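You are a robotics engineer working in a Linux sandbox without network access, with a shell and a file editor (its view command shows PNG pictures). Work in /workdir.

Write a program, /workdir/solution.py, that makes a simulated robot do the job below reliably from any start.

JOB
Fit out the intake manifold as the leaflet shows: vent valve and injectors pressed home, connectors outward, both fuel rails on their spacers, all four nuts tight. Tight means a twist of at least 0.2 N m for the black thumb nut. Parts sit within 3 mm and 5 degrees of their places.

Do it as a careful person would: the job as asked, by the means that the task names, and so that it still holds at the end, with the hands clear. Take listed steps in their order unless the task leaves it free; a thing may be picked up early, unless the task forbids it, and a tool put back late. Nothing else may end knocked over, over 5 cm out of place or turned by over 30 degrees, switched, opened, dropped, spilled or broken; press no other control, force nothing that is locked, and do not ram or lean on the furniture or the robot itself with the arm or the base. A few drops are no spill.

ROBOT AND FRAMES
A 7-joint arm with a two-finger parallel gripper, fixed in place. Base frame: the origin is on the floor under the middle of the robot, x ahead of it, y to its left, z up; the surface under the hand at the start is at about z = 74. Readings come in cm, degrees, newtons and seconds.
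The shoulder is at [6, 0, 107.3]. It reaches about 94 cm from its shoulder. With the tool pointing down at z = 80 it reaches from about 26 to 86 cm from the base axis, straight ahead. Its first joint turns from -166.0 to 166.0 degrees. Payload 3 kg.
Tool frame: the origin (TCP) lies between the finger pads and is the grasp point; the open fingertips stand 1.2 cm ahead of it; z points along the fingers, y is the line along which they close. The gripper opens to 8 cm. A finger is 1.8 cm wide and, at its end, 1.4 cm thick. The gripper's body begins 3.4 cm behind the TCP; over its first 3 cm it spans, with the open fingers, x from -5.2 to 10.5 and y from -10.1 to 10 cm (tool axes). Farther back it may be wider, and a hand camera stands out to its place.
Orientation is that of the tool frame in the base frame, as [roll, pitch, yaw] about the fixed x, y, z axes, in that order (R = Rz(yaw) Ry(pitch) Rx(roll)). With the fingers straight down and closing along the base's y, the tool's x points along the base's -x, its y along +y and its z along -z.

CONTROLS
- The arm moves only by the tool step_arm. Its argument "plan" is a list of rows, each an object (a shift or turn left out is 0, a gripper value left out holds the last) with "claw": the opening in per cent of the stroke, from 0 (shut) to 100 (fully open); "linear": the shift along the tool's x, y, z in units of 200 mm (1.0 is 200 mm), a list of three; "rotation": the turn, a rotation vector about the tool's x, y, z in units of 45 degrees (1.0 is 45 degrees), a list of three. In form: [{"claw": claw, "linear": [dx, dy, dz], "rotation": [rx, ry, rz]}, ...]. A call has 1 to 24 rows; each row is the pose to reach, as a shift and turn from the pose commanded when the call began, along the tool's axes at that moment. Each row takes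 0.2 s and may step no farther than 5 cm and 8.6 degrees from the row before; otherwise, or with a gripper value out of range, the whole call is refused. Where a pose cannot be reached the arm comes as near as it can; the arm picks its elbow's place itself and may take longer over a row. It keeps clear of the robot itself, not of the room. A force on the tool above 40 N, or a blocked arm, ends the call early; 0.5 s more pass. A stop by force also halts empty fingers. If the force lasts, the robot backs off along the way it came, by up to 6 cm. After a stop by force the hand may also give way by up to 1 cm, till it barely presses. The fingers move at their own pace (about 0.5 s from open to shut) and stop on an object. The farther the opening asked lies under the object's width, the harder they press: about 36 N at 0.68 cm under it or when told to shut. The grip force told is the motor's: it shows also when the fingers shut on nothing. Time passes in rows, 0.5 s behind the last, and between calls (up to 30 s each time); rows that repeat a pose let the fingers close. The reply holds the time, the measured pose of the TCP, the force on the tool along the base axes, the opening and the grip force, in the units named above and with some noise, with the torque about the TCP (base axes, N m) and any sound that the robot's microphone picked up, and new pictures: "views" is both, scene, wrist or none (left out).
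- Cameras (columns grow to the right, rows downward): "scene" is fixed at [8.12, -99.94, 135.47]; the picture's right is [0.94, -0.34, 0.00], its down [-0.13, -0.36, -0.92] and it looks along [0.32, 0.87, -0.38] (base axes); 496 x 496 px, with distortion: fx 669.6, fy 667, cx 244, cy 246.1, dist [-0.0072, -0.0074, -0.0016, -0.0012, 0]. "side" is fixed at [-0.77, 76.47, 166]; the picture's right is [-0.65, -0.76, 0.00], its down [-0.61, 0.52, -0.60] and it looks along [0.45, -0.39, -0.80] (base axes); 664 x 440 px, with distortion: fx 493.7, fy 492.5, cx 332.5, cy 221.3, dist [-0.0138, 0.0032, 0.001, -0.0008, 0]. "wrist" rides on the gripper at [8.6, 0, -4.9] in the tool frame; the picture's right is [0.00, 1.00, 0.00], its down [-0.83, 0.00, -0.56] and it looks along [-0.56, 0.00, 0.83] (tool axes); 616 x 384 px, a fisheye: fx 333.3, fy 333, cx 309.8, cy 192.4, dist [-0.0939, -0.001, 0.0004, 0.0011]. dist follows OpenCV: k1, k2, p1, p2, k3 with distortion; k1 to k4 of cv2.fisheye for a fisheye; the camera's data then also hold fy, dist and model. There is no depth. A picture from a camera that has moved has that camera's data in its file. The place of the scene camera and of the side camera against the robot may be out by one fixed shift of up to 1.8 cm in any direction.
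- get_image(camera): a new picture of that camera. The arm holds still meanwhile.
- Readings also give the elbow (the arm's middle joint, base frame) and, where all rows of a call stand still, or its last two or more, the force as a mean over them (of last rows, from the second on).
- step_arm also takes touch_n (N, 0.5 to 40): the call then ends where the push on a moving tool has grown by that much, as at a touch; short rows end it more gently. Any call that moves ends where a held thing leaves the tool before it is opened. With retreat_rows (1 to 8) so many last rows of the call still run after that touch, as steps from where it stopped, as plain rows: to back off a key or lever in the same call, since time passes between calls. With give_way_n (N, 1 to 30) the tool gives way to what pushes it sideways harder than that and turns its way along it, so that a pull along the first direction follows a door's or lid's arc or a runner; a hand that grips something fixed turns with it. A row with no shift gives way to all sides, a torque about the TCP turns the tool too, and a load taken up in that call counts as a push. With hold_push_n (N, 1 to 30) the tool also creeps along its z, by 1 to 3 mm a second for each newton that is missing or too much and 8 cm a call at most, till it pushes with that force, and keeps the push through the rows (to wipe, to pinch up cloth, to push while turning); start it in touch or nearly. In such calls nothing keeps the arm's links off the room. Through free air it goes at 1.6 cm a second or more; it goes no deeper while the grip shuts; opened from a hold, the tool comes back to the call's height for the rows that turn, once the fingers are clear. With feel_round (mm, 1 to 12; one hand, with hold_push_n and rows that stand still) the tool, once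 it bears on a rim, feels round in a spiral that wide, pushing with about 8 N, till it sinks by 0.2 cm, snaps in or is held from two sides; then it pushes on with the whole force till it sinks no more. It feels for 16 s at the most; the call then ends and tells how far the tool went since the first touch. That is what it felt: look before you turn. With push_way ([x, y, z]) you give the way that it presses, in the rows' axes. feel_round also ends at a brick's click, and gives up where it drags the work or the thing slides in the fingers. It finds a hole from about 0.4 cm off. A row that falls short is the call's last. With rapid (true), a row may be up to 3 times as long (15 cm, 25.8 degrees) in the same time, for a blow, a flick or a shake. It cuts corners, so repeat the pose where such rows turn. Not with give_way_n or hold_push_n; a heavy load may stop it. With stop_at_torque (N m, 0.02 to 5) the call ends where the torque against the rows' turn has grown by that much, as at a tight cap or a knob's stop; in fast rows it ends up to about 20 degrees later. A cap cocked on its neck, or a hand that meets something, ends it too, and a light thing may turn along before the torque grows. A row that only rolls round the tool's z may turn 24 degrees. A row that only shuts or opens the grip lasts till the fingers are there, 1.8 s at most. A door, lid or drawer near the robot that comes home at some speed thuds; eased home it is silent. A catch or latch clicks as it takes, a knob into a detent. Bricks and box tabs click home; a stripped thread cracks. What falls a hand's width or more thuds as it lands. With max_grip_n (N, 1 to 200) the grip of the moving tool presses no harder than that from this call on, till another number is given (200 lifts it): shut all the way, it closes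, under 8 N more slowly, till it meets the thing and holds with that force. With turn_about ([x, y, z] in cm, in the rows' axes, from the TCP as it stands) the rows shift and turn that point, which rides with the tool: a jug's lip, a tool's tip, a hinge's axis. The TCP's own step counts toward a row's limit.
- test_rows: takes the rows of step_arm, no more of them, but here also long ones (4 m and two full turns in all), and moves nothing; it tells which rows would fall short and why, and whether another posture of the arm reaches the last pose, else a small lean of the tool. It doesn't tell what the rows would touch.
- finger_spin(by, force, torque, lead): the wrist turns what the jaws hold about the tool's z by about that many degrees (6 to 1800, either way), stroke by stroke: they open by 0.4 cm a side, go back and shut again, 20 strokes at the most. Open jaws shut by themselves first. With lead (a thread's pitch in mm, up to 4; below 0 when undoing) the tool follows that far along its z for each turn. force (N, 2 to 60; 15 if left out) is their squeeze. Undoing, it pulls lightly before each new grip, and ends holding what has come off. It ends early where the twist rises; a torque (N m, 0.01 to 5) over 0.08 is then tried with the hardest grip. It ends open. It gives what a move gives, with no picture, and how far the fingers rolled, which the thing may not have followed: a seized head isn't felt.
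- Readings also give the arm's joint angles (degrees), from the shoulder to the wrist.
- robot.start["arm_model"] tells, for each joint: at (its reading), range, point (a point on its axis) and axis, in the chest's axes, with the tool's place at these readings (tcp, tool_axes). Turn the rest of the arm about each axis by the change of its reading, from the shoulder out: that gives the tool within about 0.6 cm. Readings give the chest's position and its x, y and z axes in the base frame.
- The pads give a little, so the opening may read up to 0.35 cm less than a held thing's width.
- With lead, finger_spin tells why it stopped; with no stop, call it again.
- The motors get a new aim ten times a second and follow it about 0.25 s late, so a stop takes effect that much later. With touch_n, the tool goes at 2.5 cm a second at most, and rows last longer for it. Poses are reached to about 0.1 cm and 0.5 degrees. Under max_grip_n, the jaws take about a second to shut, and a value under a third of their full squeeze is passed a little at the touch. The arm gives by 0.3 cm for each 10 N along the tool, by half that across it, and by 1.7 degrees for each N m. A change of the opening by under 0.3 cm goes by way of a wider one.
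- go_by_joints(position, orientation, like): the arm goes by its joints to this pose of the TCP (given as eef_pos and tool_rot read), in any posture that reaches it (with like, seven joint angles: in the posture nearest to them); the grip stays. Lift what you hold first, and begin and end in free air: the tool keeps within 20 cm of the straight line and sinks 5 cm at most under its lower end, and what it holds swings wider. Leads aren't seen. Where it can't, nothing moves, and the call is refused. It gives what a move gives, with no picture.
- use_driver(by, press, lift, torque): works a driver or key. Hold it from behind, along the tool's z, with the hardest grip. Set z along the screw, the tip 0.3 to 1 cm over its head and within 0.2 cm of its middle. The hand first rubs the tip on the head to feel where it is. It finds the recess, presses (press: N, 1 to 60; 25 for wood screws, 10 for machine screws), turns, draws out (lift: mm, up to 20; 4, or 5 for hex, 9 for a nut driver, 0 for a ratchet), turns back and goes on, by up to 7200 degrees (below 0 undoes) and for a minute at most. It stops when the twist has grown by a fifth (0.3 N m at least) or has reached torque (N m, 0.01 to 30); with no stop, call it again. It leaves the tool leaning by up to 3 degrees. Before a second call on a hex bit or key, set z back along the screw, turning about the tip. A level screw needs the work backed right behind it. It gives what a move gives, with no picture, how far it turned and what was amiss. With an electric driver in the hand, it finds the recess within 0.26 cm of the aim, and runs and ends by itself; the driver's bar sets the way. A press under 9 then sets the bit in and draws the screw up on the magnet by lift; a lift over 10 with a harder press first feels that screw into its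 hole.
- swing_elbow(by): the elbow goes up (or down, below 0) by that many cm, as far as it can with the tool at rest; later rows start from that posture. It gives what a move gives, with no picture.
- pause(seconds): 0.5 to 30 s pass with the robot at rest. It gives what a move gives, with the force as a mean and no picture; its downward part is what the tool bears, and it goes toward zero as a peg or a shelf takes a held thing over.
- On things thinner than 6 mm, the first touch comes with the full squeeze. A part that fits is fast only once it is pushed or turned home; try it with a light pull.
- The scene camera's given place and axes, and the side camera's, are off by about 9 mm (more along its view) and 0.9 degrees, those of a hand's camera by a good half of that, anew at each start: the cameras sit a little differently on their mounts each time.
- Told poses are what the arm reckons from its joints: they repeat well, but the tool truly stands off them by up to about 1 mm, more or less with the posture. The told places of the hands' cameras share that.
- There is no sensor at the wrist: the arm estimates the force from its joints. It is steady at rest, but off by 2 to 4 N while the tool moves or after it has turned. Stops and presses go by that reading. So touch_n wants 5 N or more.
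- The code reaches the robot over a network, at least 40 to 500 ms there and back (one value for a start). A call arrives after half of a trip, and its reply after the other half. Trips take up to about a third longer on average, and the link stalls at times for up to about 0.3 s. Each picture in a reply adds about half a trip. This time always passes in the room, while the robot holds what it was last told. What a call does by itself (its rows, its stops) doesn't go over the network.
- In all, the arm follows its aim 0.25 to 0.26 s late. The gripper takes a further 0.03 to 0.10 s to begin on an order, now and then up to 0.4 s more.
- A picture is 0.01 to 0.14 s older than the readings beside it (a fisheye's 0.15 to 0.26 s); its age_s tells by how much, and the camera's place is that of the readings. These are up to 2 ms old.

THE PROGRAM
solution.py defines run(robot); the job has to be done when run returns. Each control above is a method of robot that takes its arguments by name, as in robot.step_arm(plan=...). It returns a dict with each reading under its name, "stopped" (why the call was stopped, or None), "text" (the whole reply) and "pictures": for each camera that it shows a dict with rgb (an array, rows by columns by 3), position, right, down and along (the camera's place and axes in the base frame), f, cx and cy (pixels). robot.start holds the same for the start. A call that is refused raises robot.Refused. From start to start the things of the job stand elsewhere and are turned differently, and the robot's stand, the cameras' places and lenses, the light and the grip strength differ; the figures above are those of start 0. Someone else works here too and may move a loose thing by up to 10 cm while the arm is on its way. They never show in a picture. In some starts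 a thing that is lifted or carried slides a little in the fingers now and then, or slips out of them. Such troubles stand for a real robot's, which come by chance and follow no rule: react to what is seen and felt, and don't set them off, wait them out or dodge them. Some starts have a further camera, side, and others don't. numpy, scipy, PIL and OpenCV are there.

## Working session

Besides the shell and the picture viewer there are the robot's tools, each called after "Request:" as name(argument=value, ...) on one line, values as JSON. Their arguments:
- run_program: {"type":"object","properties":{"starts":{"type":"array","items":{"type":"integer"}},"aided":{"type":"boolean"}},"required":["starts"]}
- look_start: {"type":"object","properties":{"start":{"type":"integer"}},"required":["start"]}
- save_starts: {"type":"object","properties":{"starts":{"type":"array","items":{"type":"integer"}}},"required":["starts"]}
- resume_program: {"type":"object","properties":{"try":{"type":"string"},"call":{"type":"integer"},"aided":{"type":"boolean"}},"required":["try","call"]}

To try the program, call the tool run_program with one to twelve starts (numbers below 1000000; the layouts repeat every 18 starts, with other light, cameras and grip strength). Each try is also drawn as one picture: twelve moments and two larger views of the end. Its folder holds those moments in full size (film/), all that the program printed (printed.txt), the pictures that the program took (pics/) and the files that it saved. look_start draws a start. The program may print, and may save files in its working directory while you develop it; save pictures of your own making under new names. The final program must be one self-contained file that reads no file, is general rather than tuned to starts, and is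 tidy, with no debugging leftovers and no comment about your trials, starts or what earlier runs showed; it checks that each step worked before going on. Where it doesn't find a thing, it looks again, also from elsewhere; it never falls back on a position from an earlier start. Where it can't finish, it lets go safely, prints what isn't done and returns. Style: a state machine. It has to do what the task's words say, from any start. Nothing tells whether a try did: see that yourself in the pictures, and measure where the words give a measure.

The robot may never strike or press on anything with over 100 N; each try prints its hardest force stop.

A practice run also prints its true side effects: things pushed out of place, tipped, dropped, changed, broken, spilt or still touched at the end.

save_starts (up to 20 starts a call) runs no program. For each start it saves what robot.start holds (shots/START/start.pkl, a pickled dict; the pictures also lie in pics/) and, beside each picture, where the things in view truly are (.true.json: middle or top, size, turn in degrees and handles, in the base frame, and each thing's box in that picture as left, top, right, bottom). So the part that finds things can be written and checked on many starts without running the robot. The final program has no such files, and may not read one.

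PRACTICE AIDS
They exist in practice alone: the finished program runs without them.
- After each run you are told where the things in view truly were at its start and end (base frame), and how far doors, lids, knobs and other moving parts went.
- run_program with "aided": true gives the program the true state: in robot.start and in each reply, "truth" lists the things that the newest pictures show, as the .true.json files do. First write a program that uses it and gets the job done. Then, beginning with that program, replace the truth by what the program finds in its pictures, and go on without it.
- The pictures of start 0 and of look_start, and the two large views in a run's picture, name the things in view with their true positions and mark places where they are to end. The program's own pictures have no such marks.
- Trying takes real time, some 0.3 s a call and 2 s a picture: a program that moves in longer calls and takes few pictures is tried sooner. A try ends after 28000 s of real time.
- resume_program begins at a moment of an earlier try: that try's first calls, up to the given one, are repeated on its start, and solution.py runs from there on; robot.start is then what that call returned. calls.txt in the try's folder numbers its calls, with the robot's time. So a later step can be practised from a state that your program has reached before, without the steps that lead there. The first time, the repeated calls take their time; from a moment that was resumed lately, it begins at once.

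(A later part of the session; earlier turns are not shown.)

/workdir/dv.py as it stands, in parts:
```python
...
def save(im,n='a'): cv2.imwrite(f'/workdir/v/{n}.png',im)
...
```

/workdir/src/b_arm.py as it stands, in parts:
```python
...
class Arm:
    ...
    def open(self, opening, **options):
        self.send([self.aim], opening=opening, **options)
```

View /workdir/runs/039_start206/film.png

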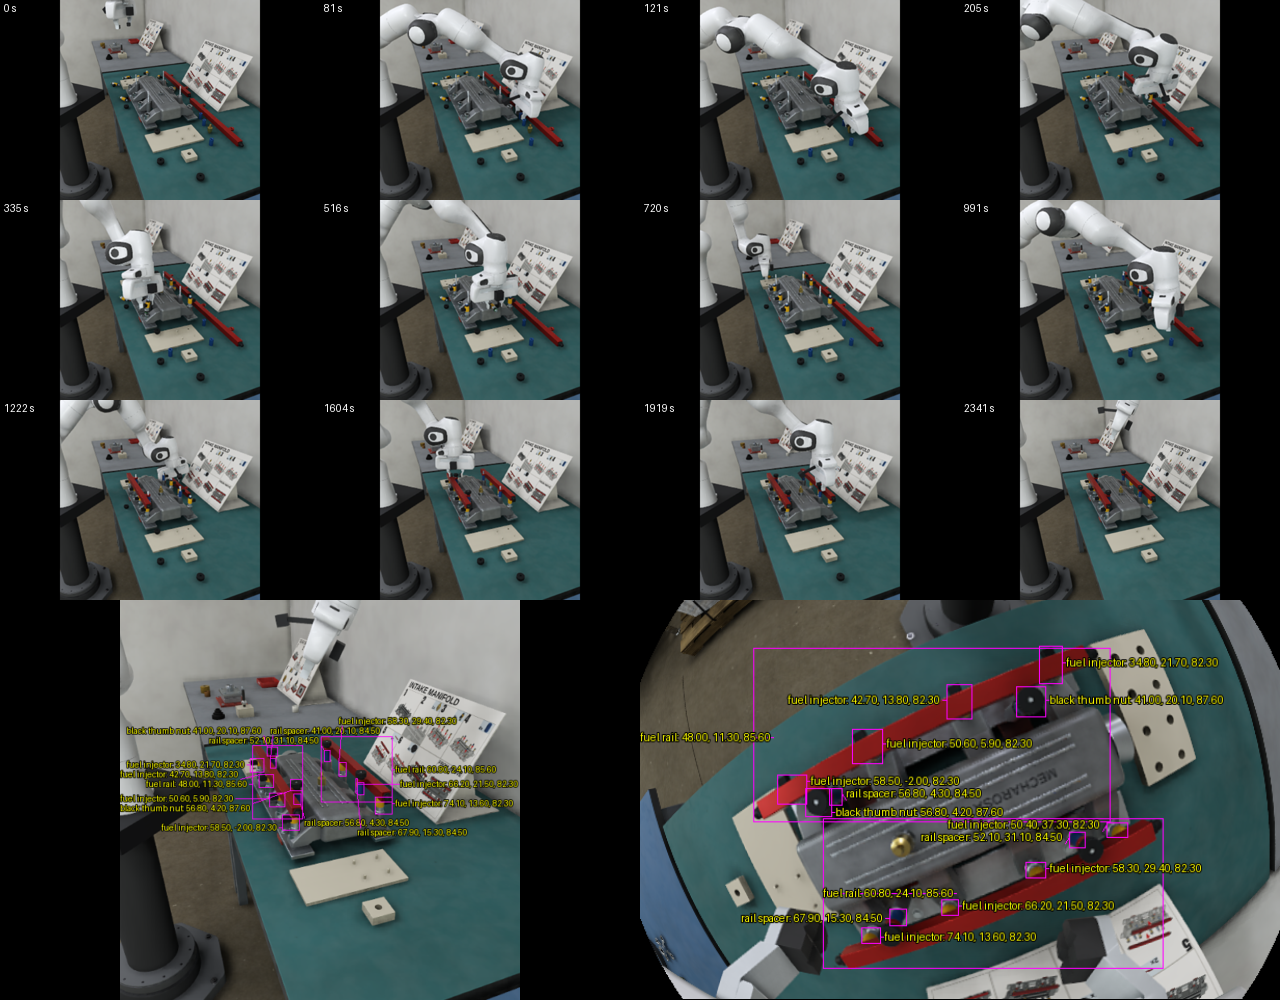

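```bash
cd /workdir; python3 -c "
from PIL import Image
import glob
ds=sorted(glob.glob('runs/039_start2*'))
for k in range(2):
    M=Image.new('RGB',(1280,1200))
    for i,d in enumerate(ds[6*k:6*k+6]):
        im=Image.open(d+'/film.png').crop((640,600,1280,1000))
        M.paste(im,((i%2)*640,(i//2)*400))
    M.save(f'tmp/end039_{k}.png')
"; cat src/i_job.py
```

```text
# -------------------------------------------------------------------------------- job

State = enum.Enum("State", "LOCATE SURVEY CHOOSE PICK SEARCH MOVE_ASIDE SHOVE RIGHT FIT TIGHTEN CHECK ADJUST RECOVER LEAVE DONE")

MISCOUNTS = (ArithmeticError, LookupError, ValueError, cv2.error)  # what a picture with too little in it may lead to
LEEWAYS = (0, 0.25, 0.5)  # how much of the hand's outline, which is drawn generously, is given up where room is short
SURVEY_TARGETS = [(-12, -12), (-35, -5), (-28, 22), (0, 20), (28, 22), (38, -5), (14, -12)]  # about the manifold


class Job:
    """The state machine. Each state is a method that returns the next one."""

    def __init__(self, robot):
        self.robot, self.arm, self.steps = robot, Arm(robot), leaflet_steps()
        self.hand = self.world = self.planner = None
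        self.thing = self.grasp = None  # the part being dealt with, and how it is to be taken
        self.leeway = 0
        self.bound_for = []             # the seats it may go to; none if it is only to be moved
        self.unchecked = []             # parts whose seats are to be looked at
        self.inspected = False          # whether all that the rails will cover has been looked at once more
        self.gone_over = False          # whether all nuts have been tried once more
        self.views = []
        self.surveys = 0
        self.tries = collections.Counter()  # how often each state was entered since a seat was last filled

    def run(self):
        """Goes from state to state; any setback leads to RECOVER. Prints the outcome."""
        state = State.LOCATE
        while state is not State.DONE:
            note("==", state.name, self.thing.shape.name if self.thing else "", job=self)  #dev
            self.tries[state] += 1
            self.listen()
            try:
                state = getattr(self, state.name.lower())()
            except (Setback, self.robot.Refused, *MISCOUNTS) as trouble:
                note("SETBACK", trouble)  #dev
                state = State.DONE if state is State.LEAVE or not self.hand else State.RECOVER
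        undone = collections.Counter(seat.shape.name for step in self.steps for seat in step if not seat.sound)
        print("Not done: " + ", ".join(f"{n} x {name}" for name, n in undone.items()) if undone else "The manifold is fitted out.")

    @property
    def seats(self):
        """The empty seats of the leaflet's first step that has any."""
        return next(filter(None, ([seat for seat in step if not seat.done] for step in self.steps)), [])

    @property
    def home(self):
        return self.world.frame @ self.thing.seat.pose

    def listen(self):
        """A snap tells that the valve or injector nearest the hand has gone home, a pop that it has come loose."""
        while self.arm.sounds and self.world:
            sound, place = self.arm.sounds.pop(0)
            seat = min(self.steps[0] + self.steps[1], key=lambda s: norm(level(self.world.frame(s.pose.p) - place)))
            seat.fast = sound == "snap"

    def overlook(self, target, distance, turned, lean):
        """A picture from high above the bench, where nothing is in the way."""
        for more in (0, 10, 20, 30, 40):
            goal = viewpoint(target, distance, heading(target - self.arm.chain.shoulder) + turned, lean + more)
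            path = self.arm.sweep(goal)[0]
            if path:
                self.arm.glide(path, opening=8, rest=2, look=True)
                break
        return self.arm.picture()

    def candidates(self):
        """Parts worth taking next, the most urgent first, each with the seats it may go to and the cost allowed."""
        def gap(thing, others):
            return clearance([Pose(thing.middle - 2 * UP)], PROBE, others, 30.0)[0]

        world, seats, coming, small = self.world, self.seats, [], []
        for step in self.steps:
            coming = coming + [seat for seat in step if not seat.done]
            for thing in world.loose(step[0].shape) if coming and step[0].shape is not RAIL else ():
                small.append(thing)
                if thing.hemmed is None:
                    thing.hemmed = self.planner.hemmed_in(thing, coming)
        due = sorted(world.loose(seats[0].shape), key=lambda t: gap(t, [world.casting]))
        yield from ((t, [], np.inf) for t in small if t.hemmed and t not in due)
        yield from ((t, seats, np.inf) for t in due if t.hemmed)
        yield from ((t, seats, limit) for limit in (CARRY, np.inf) for t in due if not t.hemmed)
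        yield from ((t, [], np.inf) for t in small if due and t not in due and gap(t, due) < 6)

    def locate(self):
        """Finds the manifold and, by it, how the camera sits on the hand."""
        arm, foot = self.arm, level(self.arm.chain.shoulder) + BENCH_HEIGHT * UP
        for azimuth in sorted((0, 40, -40, 80, -80), key=lambda a: abs(a - heading(arm.pose.p - foot))):
            frame, _ = find_manifold(self.overlook(foot + turn(UP, azimuth) @ EX * 50, 50, 0, 15))
            if frame:
                views = [self.overlook(frame.p, 46, 0, 10)]
                frame, count = find_manifold(views[0])
                if count > 6:
                    break
        else:
            raise Setback("the manifold is not in sight")
        across = wrap(heading(frame.R[:, 1]) - heading(frame.p - foot))
        views += [self.overlook(frame(6.5 * UP), 34, turned, lean) for turned, lean in ((-80, 25), (85, 25), (165, 15), (across, 42))]
        frame, mount = align(frame, views)
        self.world = World(frame)
        self.hand = Hand(arm, Sight(self.world, views[0]))
        self.planner = self.hand.planner
        self.views = views + [self.overlook(frame([u, v, 0]), 38, 0, 8) for u, v in SURVEY_TARGETS]
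        for view in self.views:
            view.remount(mount)
        arm.mount = self.hand.sight.calibrate(self.views, mount)
        return State.SURVEY

    def survey(self):
        """Takes stock of the bench, each time from other places. A part that is missing may be in a seat."""
        self.surveys += 1
        self.thing = None
        if not self.views:
            turned, spread = (45, -45)[self.surveys % 2], (1.0, 0.8, 1.25)[self.surveys % 3]
            self.views = [self.hand.look(self.world.frame([spread * u, spread * v, 2]), 36, side * turned, 15)
                          for side in (1, -1) for u, v in SURVEY_TARGETS[::side]]
        views, self.views = self.views, []
        self.hand.surveyor.take_stock(views)
        self.unchecked += [Thing(seat.shape, self.world.frame @ seat.pose, seat=seat)
                           for seat in self.seats if not self.world.loose(seat.shape)]
        return State.CHOOSE

    def choose(self):
        """Settles on what to do next."""
        if self.seats and self.seats[0].shape is RAIL and not self.inspected:
            covered = [np.sign(rail.seat.pose.p[1]) for rail in self.world.fitted(RAIL)]
            self.unchecked += [t for t in self.world.things if t.seat and np.sign(t.seat.pose.p[1]) not in covered]
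            self.inspected = True
        if not self.seats and not self.gone_over:
            self.unchecked, self.gone_over = self.world.fitted(NUT), True
            for nut in self.unchecked:
                nut.seat.fast = False
        if self.unchecked:
            self.thing = min(self.unchecked, key=lambda t: norm(t.middle - self.arm.pose.p))
            self.unchecked.remove(self.thing)
            return State.CHECK
        if not self.seats or self.tries[State.PICK] > 25:
            return State.LEAVE
        for self.leeway in LEEWAYS:
            for self.thing, self.bound_for, limit in self.candidates():
                self.grasp = self.planner.grasp(self.thing, self.bound_for, limit, self.leeway)
                if self.grasp:
                    return State.PICK
        return State.SURVEY if self.tries[State.SURVEY] < 3 else State.LEAVE

    def pick(self):
        """Looks at the part from close by, since it may have been moved, and takes it."""
        hand, planner, thing = self.hand, self.planner, self.thing
        planner.failed.append(self.grasp.pose)
        if not hand.confirm(thing, hand.approach(thing, self.grasp)):
            return State.SEARCH
        planner.failed.remove(self.grasp.pose)
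        grasp = planner.grasp(thing, self.bound_for, leeway=self.leeway)
        if not grasp:
            return State.CHOOSE
        note("grasp c%.1f w%.1f/%.1f" % (grasp.cost, grasp.width, grasp.opening), grasp.direct, tool=grasp.pose)  #dev
        planner.failed.append(grasp.pose)
        hand.pick(thing, grasp)
        if not hand.unsure:
            planner.failed.remove(grasp.pose)
        if is_shoved(thing, grasp):
            return State.SHOVE
        hand.lift()
        return State.RIGHT if grasp.direct and not hand.unsure else State.MOVE_ASIDE

    def search(self):
        """Finds the part anew, about where it was last."""
        self.world.things = self.world.others(self.thing)
        found = self.hand.search(self.thing.shape, self.thing.middle)
        return State.CHOOSE if found or self.tries[State.SURVEY] >= 3 else State.SURVEY

    def move_aside(self):
        """Sets the part down where it can be taken better."""
        self.hand.put_down()
        return State.SEARCH

    def shove(self):
        """Brings a rail that cannot be lifted as it lies into a better place."""
        self.hand.shove()
        return State.SEARCH

    def right(self):
        """Turns the part between the pads until it hangs so that it can be fitted."""
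        for _ in range(4):
            degrees = self.planner.righting(self.thing, self.hand.hold, self.seats)[1]
            if degrees is None:
                break
            self.hand.right(degrees)
        return State.FIT

    def fit(self):
        """Puts the part in its seat, and lets go only once it is in."""
        hand, arm, thing = self.hand, self.arm, self.thing
        for _ in range(3):
            placing = self.planner.placing(thing, hand.hold, self.seats)
            if not np.isfinite(placing.cost):
                break
            note("placing c%.1f" % placing.cost, placing.seat.pose.p, tool=placing.pose)  #dev
            goal, seat = hand.line_up(placing), placing.seat
            went_in = hand.lay(goal) if thing.shape is RAIL else hand.insert(goal, seat)
            note("home", went_in, np.round(arm.pose.p - goal.p, 2), *[s for s, _ in arm.sounds])  #dev
            if went_in:
                thing.seat = seat
                hand.release()
                return State.TIGHTEN if thing.shape is NUT else State.CHECK
            hand.shift((goal.p[2] + seat.depth + 2.4 - arm.aim.p[2]) * UP, step=0.5)
            self.planner.failed.append(goal)
        return State.MOVE_ASIDE

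    def tighten(self):
        self.thing.seat.fast = self.hand.tighten(self.thing, self.home)
        return State.CHECK

    def check(self):
        """Looks at a fitted part, and has it put right if it is not fast, home, upright and facing outward."""
        thing, seat, shape, home = self.thing, self.thing.seat, self.thing.shape, self.home
        known, was_done = thing in self.world.things, seat.done
        if not self.hand.measure(thing, home):
            thing.seat, seat.done, seat.sound, seat.fast = None, False, False, False
            return State.SEARCH if known else State.CHOOSE
        if not known:
            self.world.things.append(thing)
        rise = (thing.pose(shape.points) - home(shape.points))[:, 2]
        askew = not shape.round and angle(level(thing.pose.R[:, 1]), home.R[:, 1]) > 2.7 + 0.35 * seat.corrections
        seat.sound = rise.mean() < 0.2 and rise.max() < 0.6 and not askew and (seat.fast or shape in (SPACER, RAIL))
        seat.done = seat.sound or seat.corrections >= 4
        if seat.done:
            if not was_done:
                self.tries.clear()
            return State.CHOOSE
        seat.corrections += 1
        if shape is RAIL or (rise.mean() > 0.5 and seat.corrections == 3):
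            thing.seat = None
            return State.CHOOSE
        return State.TIGHTEN if shape is NUT else State.ADJUST

    def adjust(self):
        self.hand.adjust(self.thing, self.home)
        self.thing.seat.fast = True
        return State.CHECK

    def recover(self):
        """Gets the hand clear and empty, and finds again the part that it dealt with."""
        hand, arm, thing = self.hand, self.arm, self.thing
        if self.tries[State.RECOVER] > 12:
            return State.LEAVE
        if hand.part and arm.gap > EMPTY:
            arm.grip()
            if arm.gap > EMPTY:
                arm.move(arm.aim.shifted(2 * UP), step=0.7)
                return State.MOVE_ASIDE
        if hand.part:
            hand.release()
            self.inspected &= thing.shape is not RAIL
            below = [seat for seat in self.bound_for if norm(level(self.world.frame(seat.pose.p) - thing.pose.p)) < 1.5]
            thing.seat = below[0] if below else None
        else:
            if arm.squeeze > 2:
                arm.open(arm.gap + 2 * SLACK)
            arm.move(arm.aim.shifted(-4 * arm.aim.axis), step=1.5)
        return State.CHOOSE if not thing else State.CHECK if thing.seat else State.SEARCH

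    def leave(self):
        """Sets down what the hand may still hold, and takes it clear of the work."""
        if self.hand.part:
            self.arm.move(self.arm.aim.shifted((self.world.bench - self.arm.aim.p[2]) * UP), step=0.4, touch_n=7)
            self.hand.release()
        self.hand.travel(self.planner.viewpoint(self.world.frame.p, 45), opening=8, rest=2)
        return State.DONE


def run(robot):
    Job(robot).run()
```

View /workdir/tmp/end039_0.png

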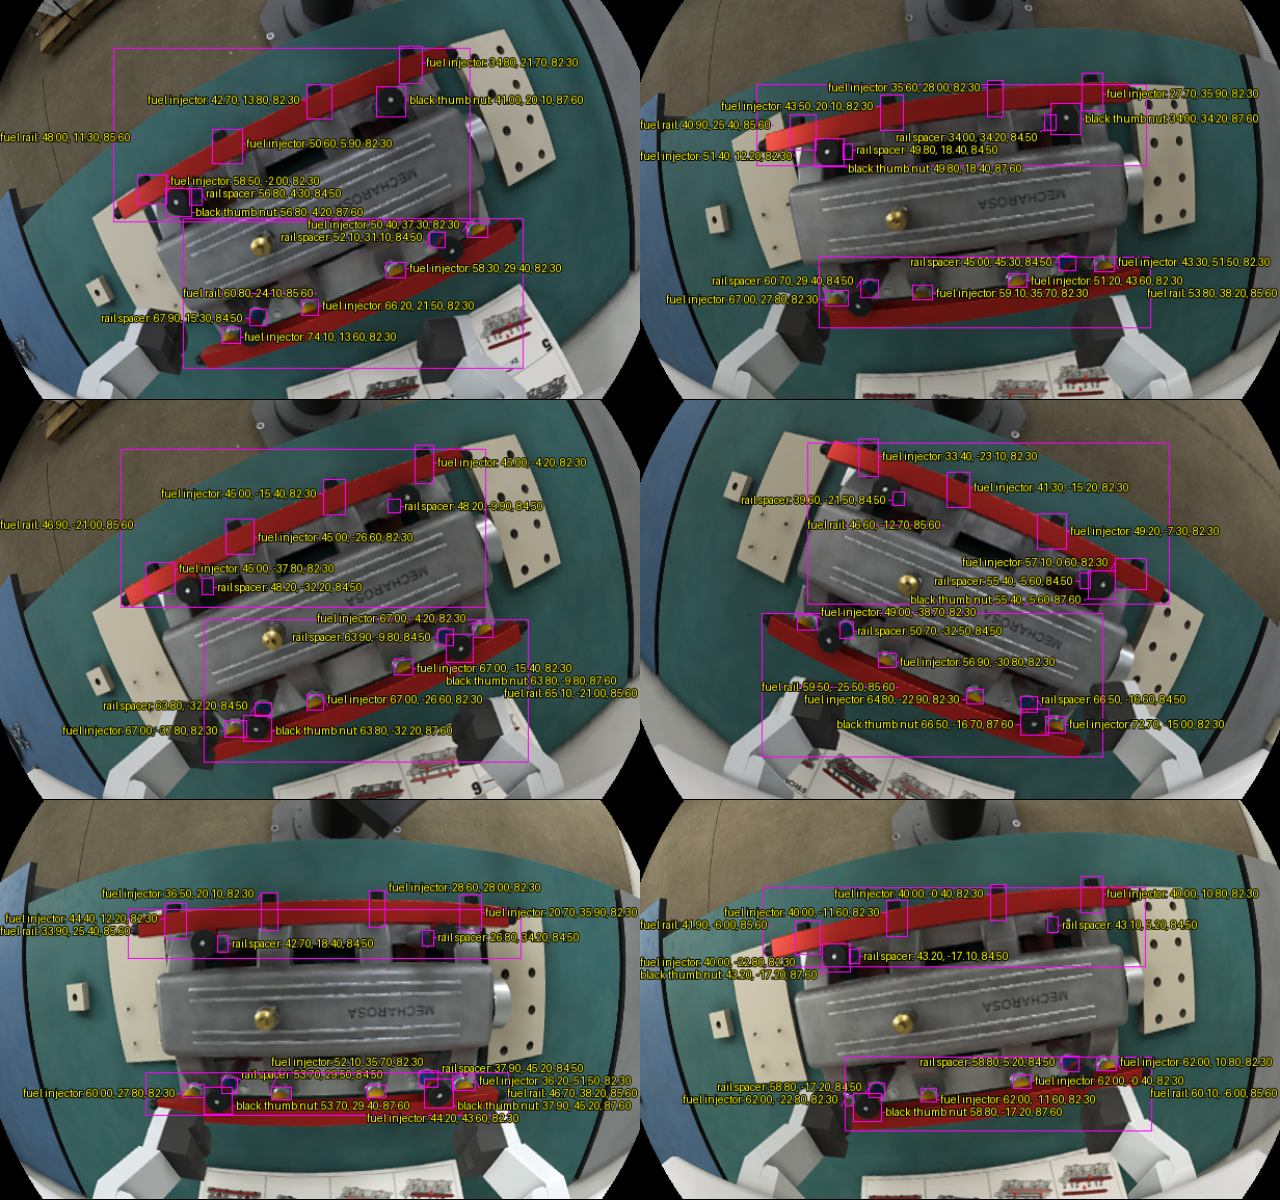

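View /workdir/tmp/end039_1.png

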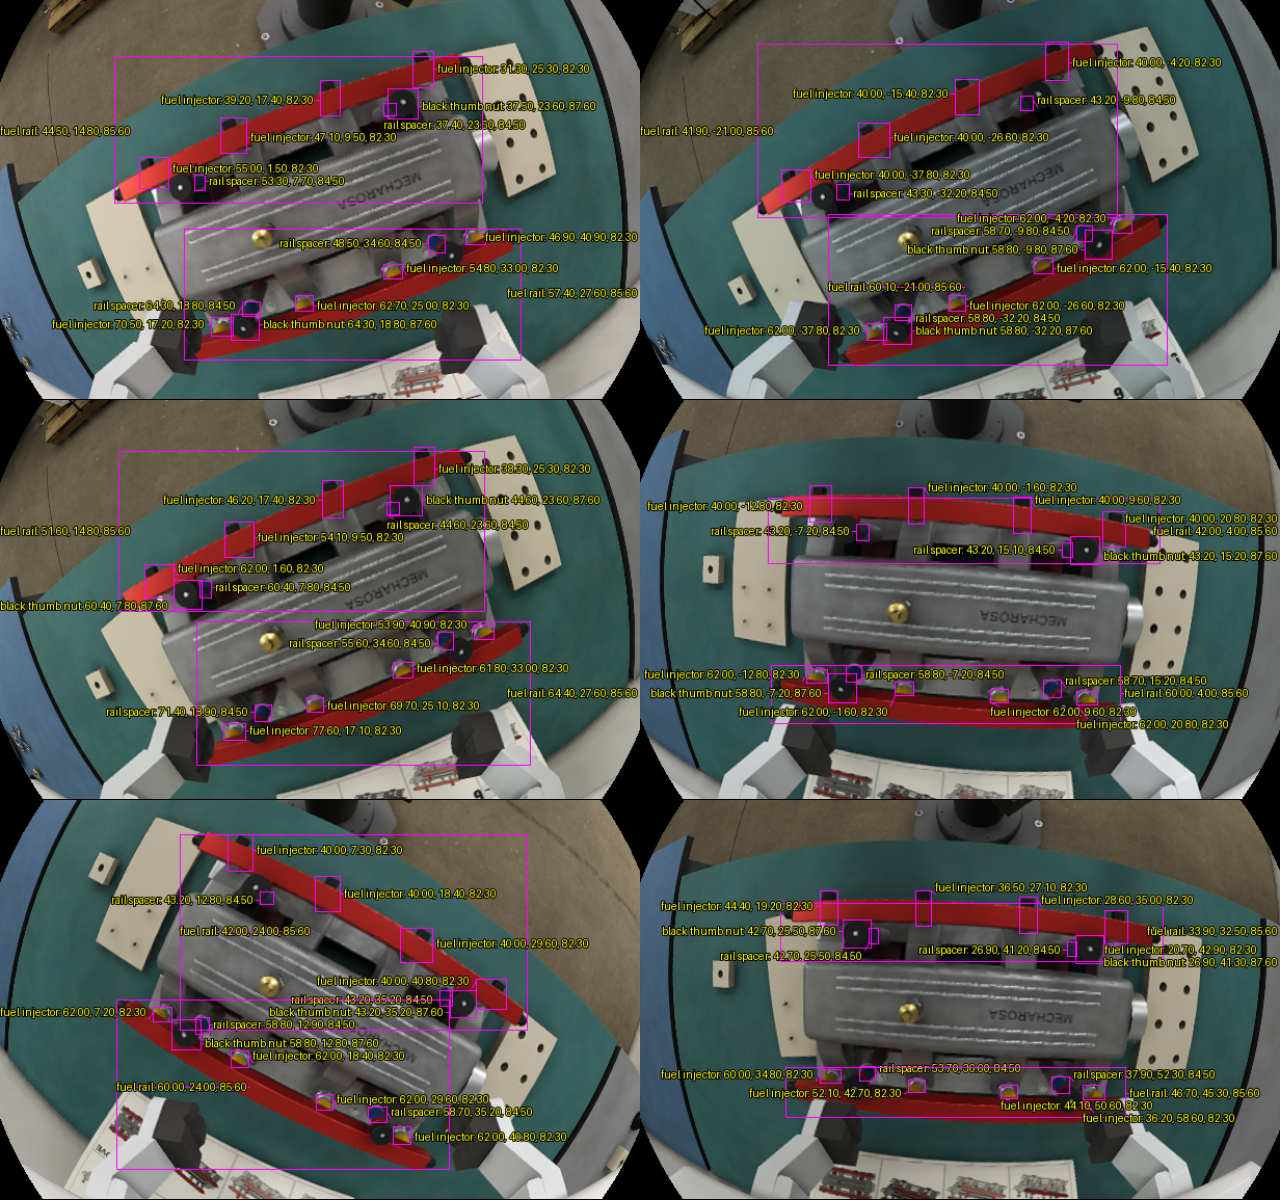

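```bash
cd /workdir; python3 -c "
from PIL import Image
import glob
M=Image.new('RGB',(1500,1100))
for i,s in enumerate((206,210,211,215)):
    im=Image.open(f'runs/039_start{s}/film.png').crop((740,660,1170,975)).resize((750,550),Image.LANCZOS)
    M.paste(im,((i%2)*750,(i//2)*550))
M.save('tmp/endzoom.png')
M=Image.new('RGB',(616*2,384*4))
fs=sorted(glob.glob('runs/039_start215/pics/*_wrist.png'))[-8:]
print(fs)
for i,f in enumerate(fs):
    M.paste(Image.open(f),((i%2)*616,(i//2)*384))
M.save('tmp/last215.png')
"
```

```text
['runs/039_start215/pics/737_wrist.png', 'runs/039_start215/pics/739_wrist.png', 'runs/039_start215/pics/753_wrist.png', 'runs/039_start215/pics/754_wrist.png', 'runs/039_start215/pics/755_wrist.png', 'runs/039_start215/pics/756_wrist.png', 'runs/039_start215/pics/771_wrist.png', 'runs/039_start215/pics/772_wrist.png']
```

View /workdir/tmp/endzoom.png

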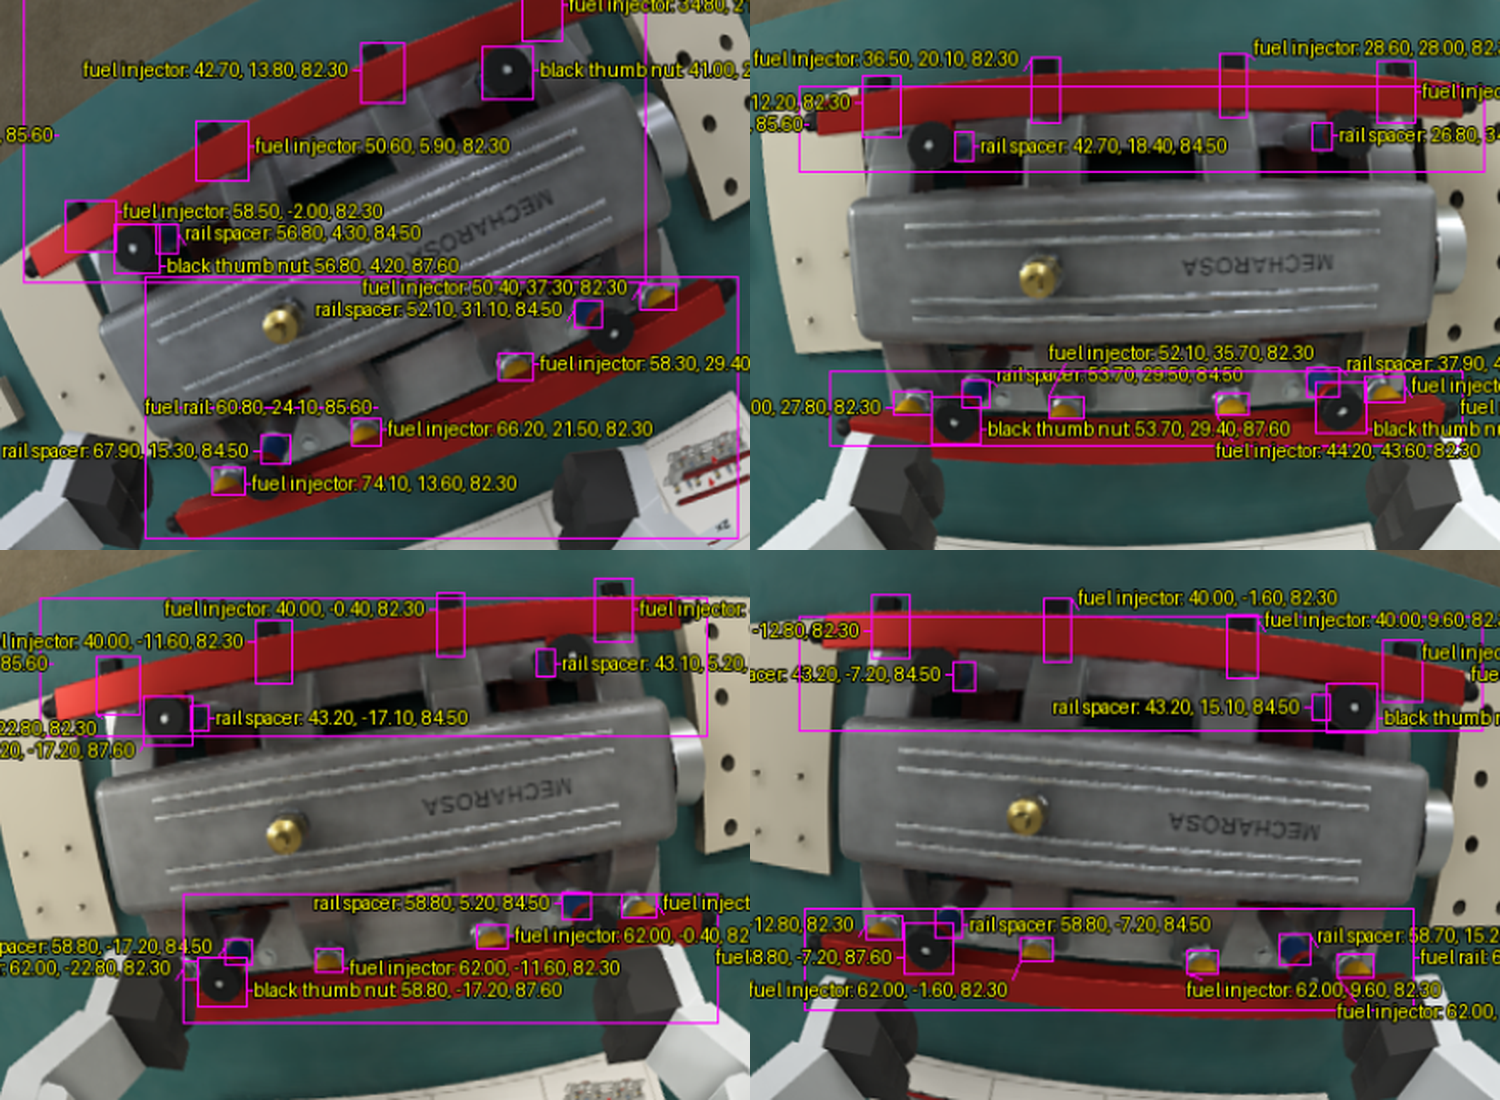

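View /workdir/tmp/last215.png

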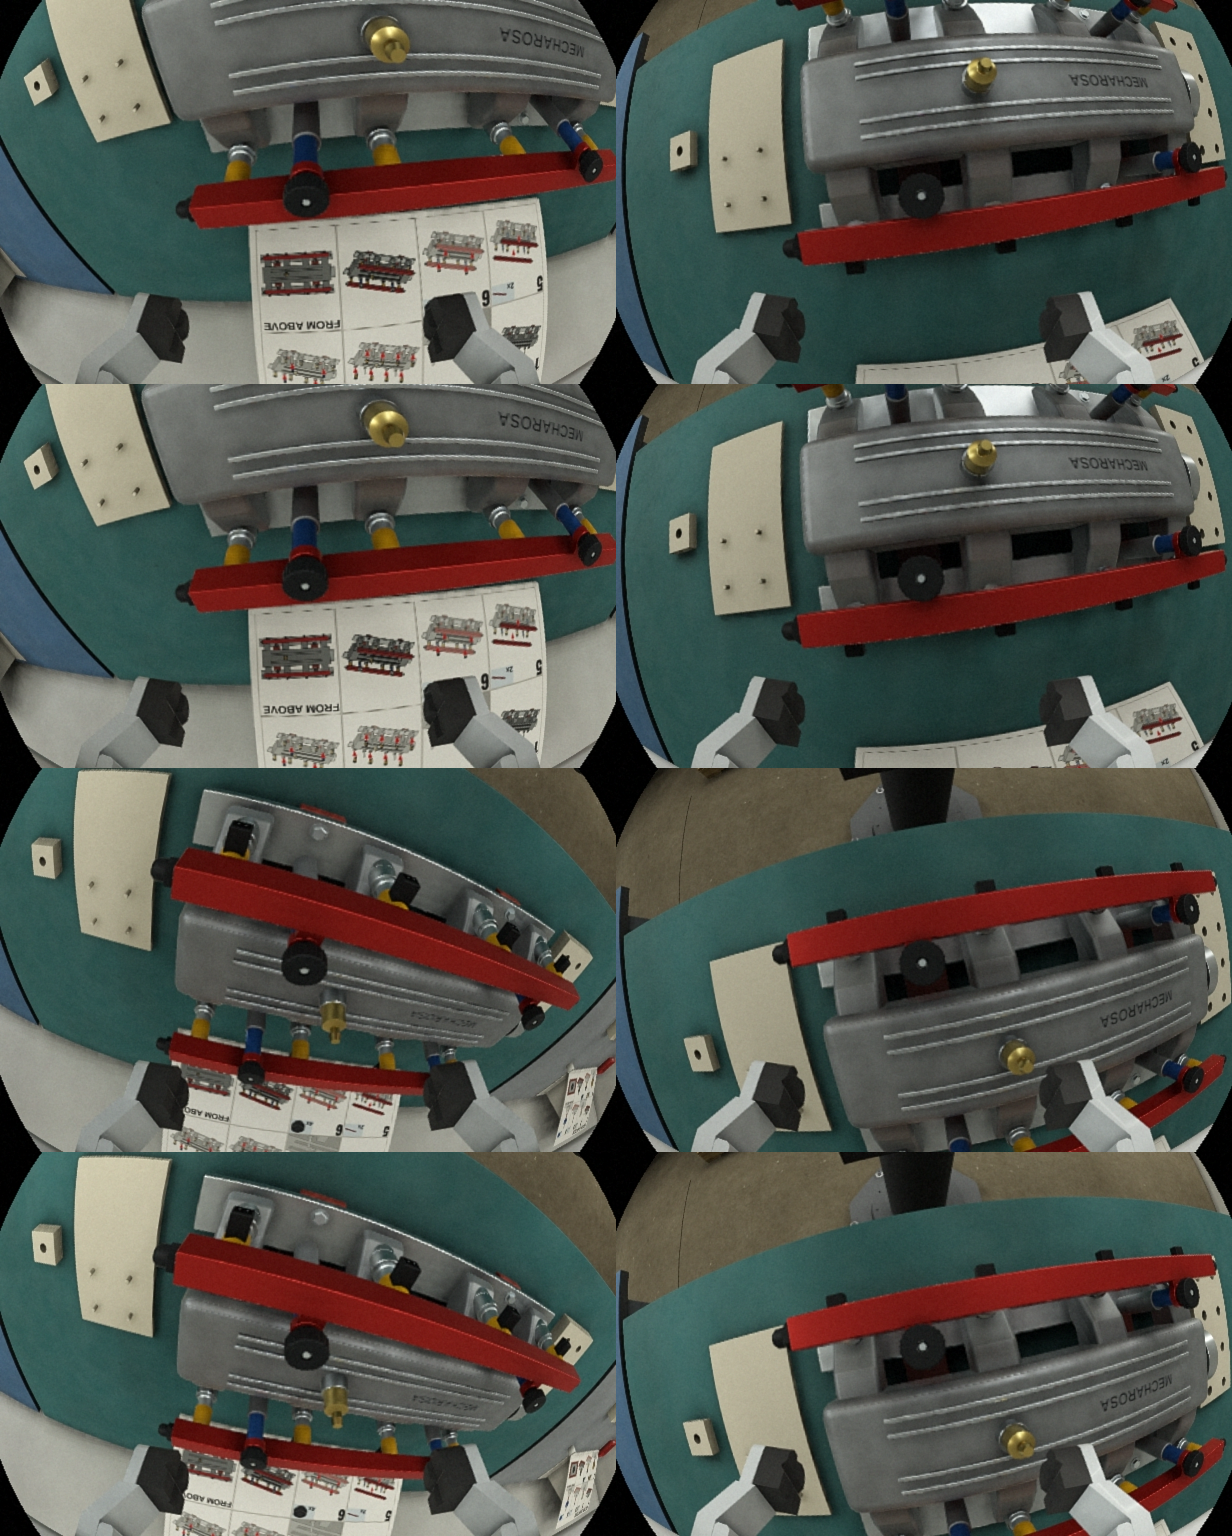

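```bash
cd /workdir; cat > vf.py <<'E'
# montage of the last unmarked looks at each nut, per run
import sys, glob, json, numpy as np
from PIL import Image, ImageDraw
ds = sys.argv[2:]
M = Image.new('RGB', (4*400, len(ds)*250))
for r, d in enumerate(ds):
    fs = sorted(glob.glob(d+'/pics/*_wrist.png'), key=lambda f: int(f.split('/')[-1].split('_')[0]))[-8:]
    for c, f in enumerate(fs[0::2]):
        im = Image.open(f).resize((400, 250), Image.LANCZOS)
        ImageDraw.Draw(im).text((3, 3), d[-3:]+' '+f.split('/')[-1][:4], fill='white')
        M.paste(im, (c*400, r*250))
M.save(sys.argv[1])
E
python3 vf.py tmp/vfa.png runs/039_start20[6-9] runs/039_start21[01]; python3 vf.py tmp/vfb.png runs/039_start21[2-7]; cat runs/039_start215/pics/772_wrist.json
```

```text
{"position": [43.17, -7.31, 106.75], "right": [0.1903, 0.9818, 0.0052], "down": [0.9818, -0.1903, -0.0017], "along": [-0.0006, 0.0055, -1.0], "f": 333.3, "cx": 309.8, "cy": 192.4, "fy": 333.0, "dist": [-0.0939, -0.001, 0.0004, 0.0011], "model": "fisheye", "age_s": 0.219}
```

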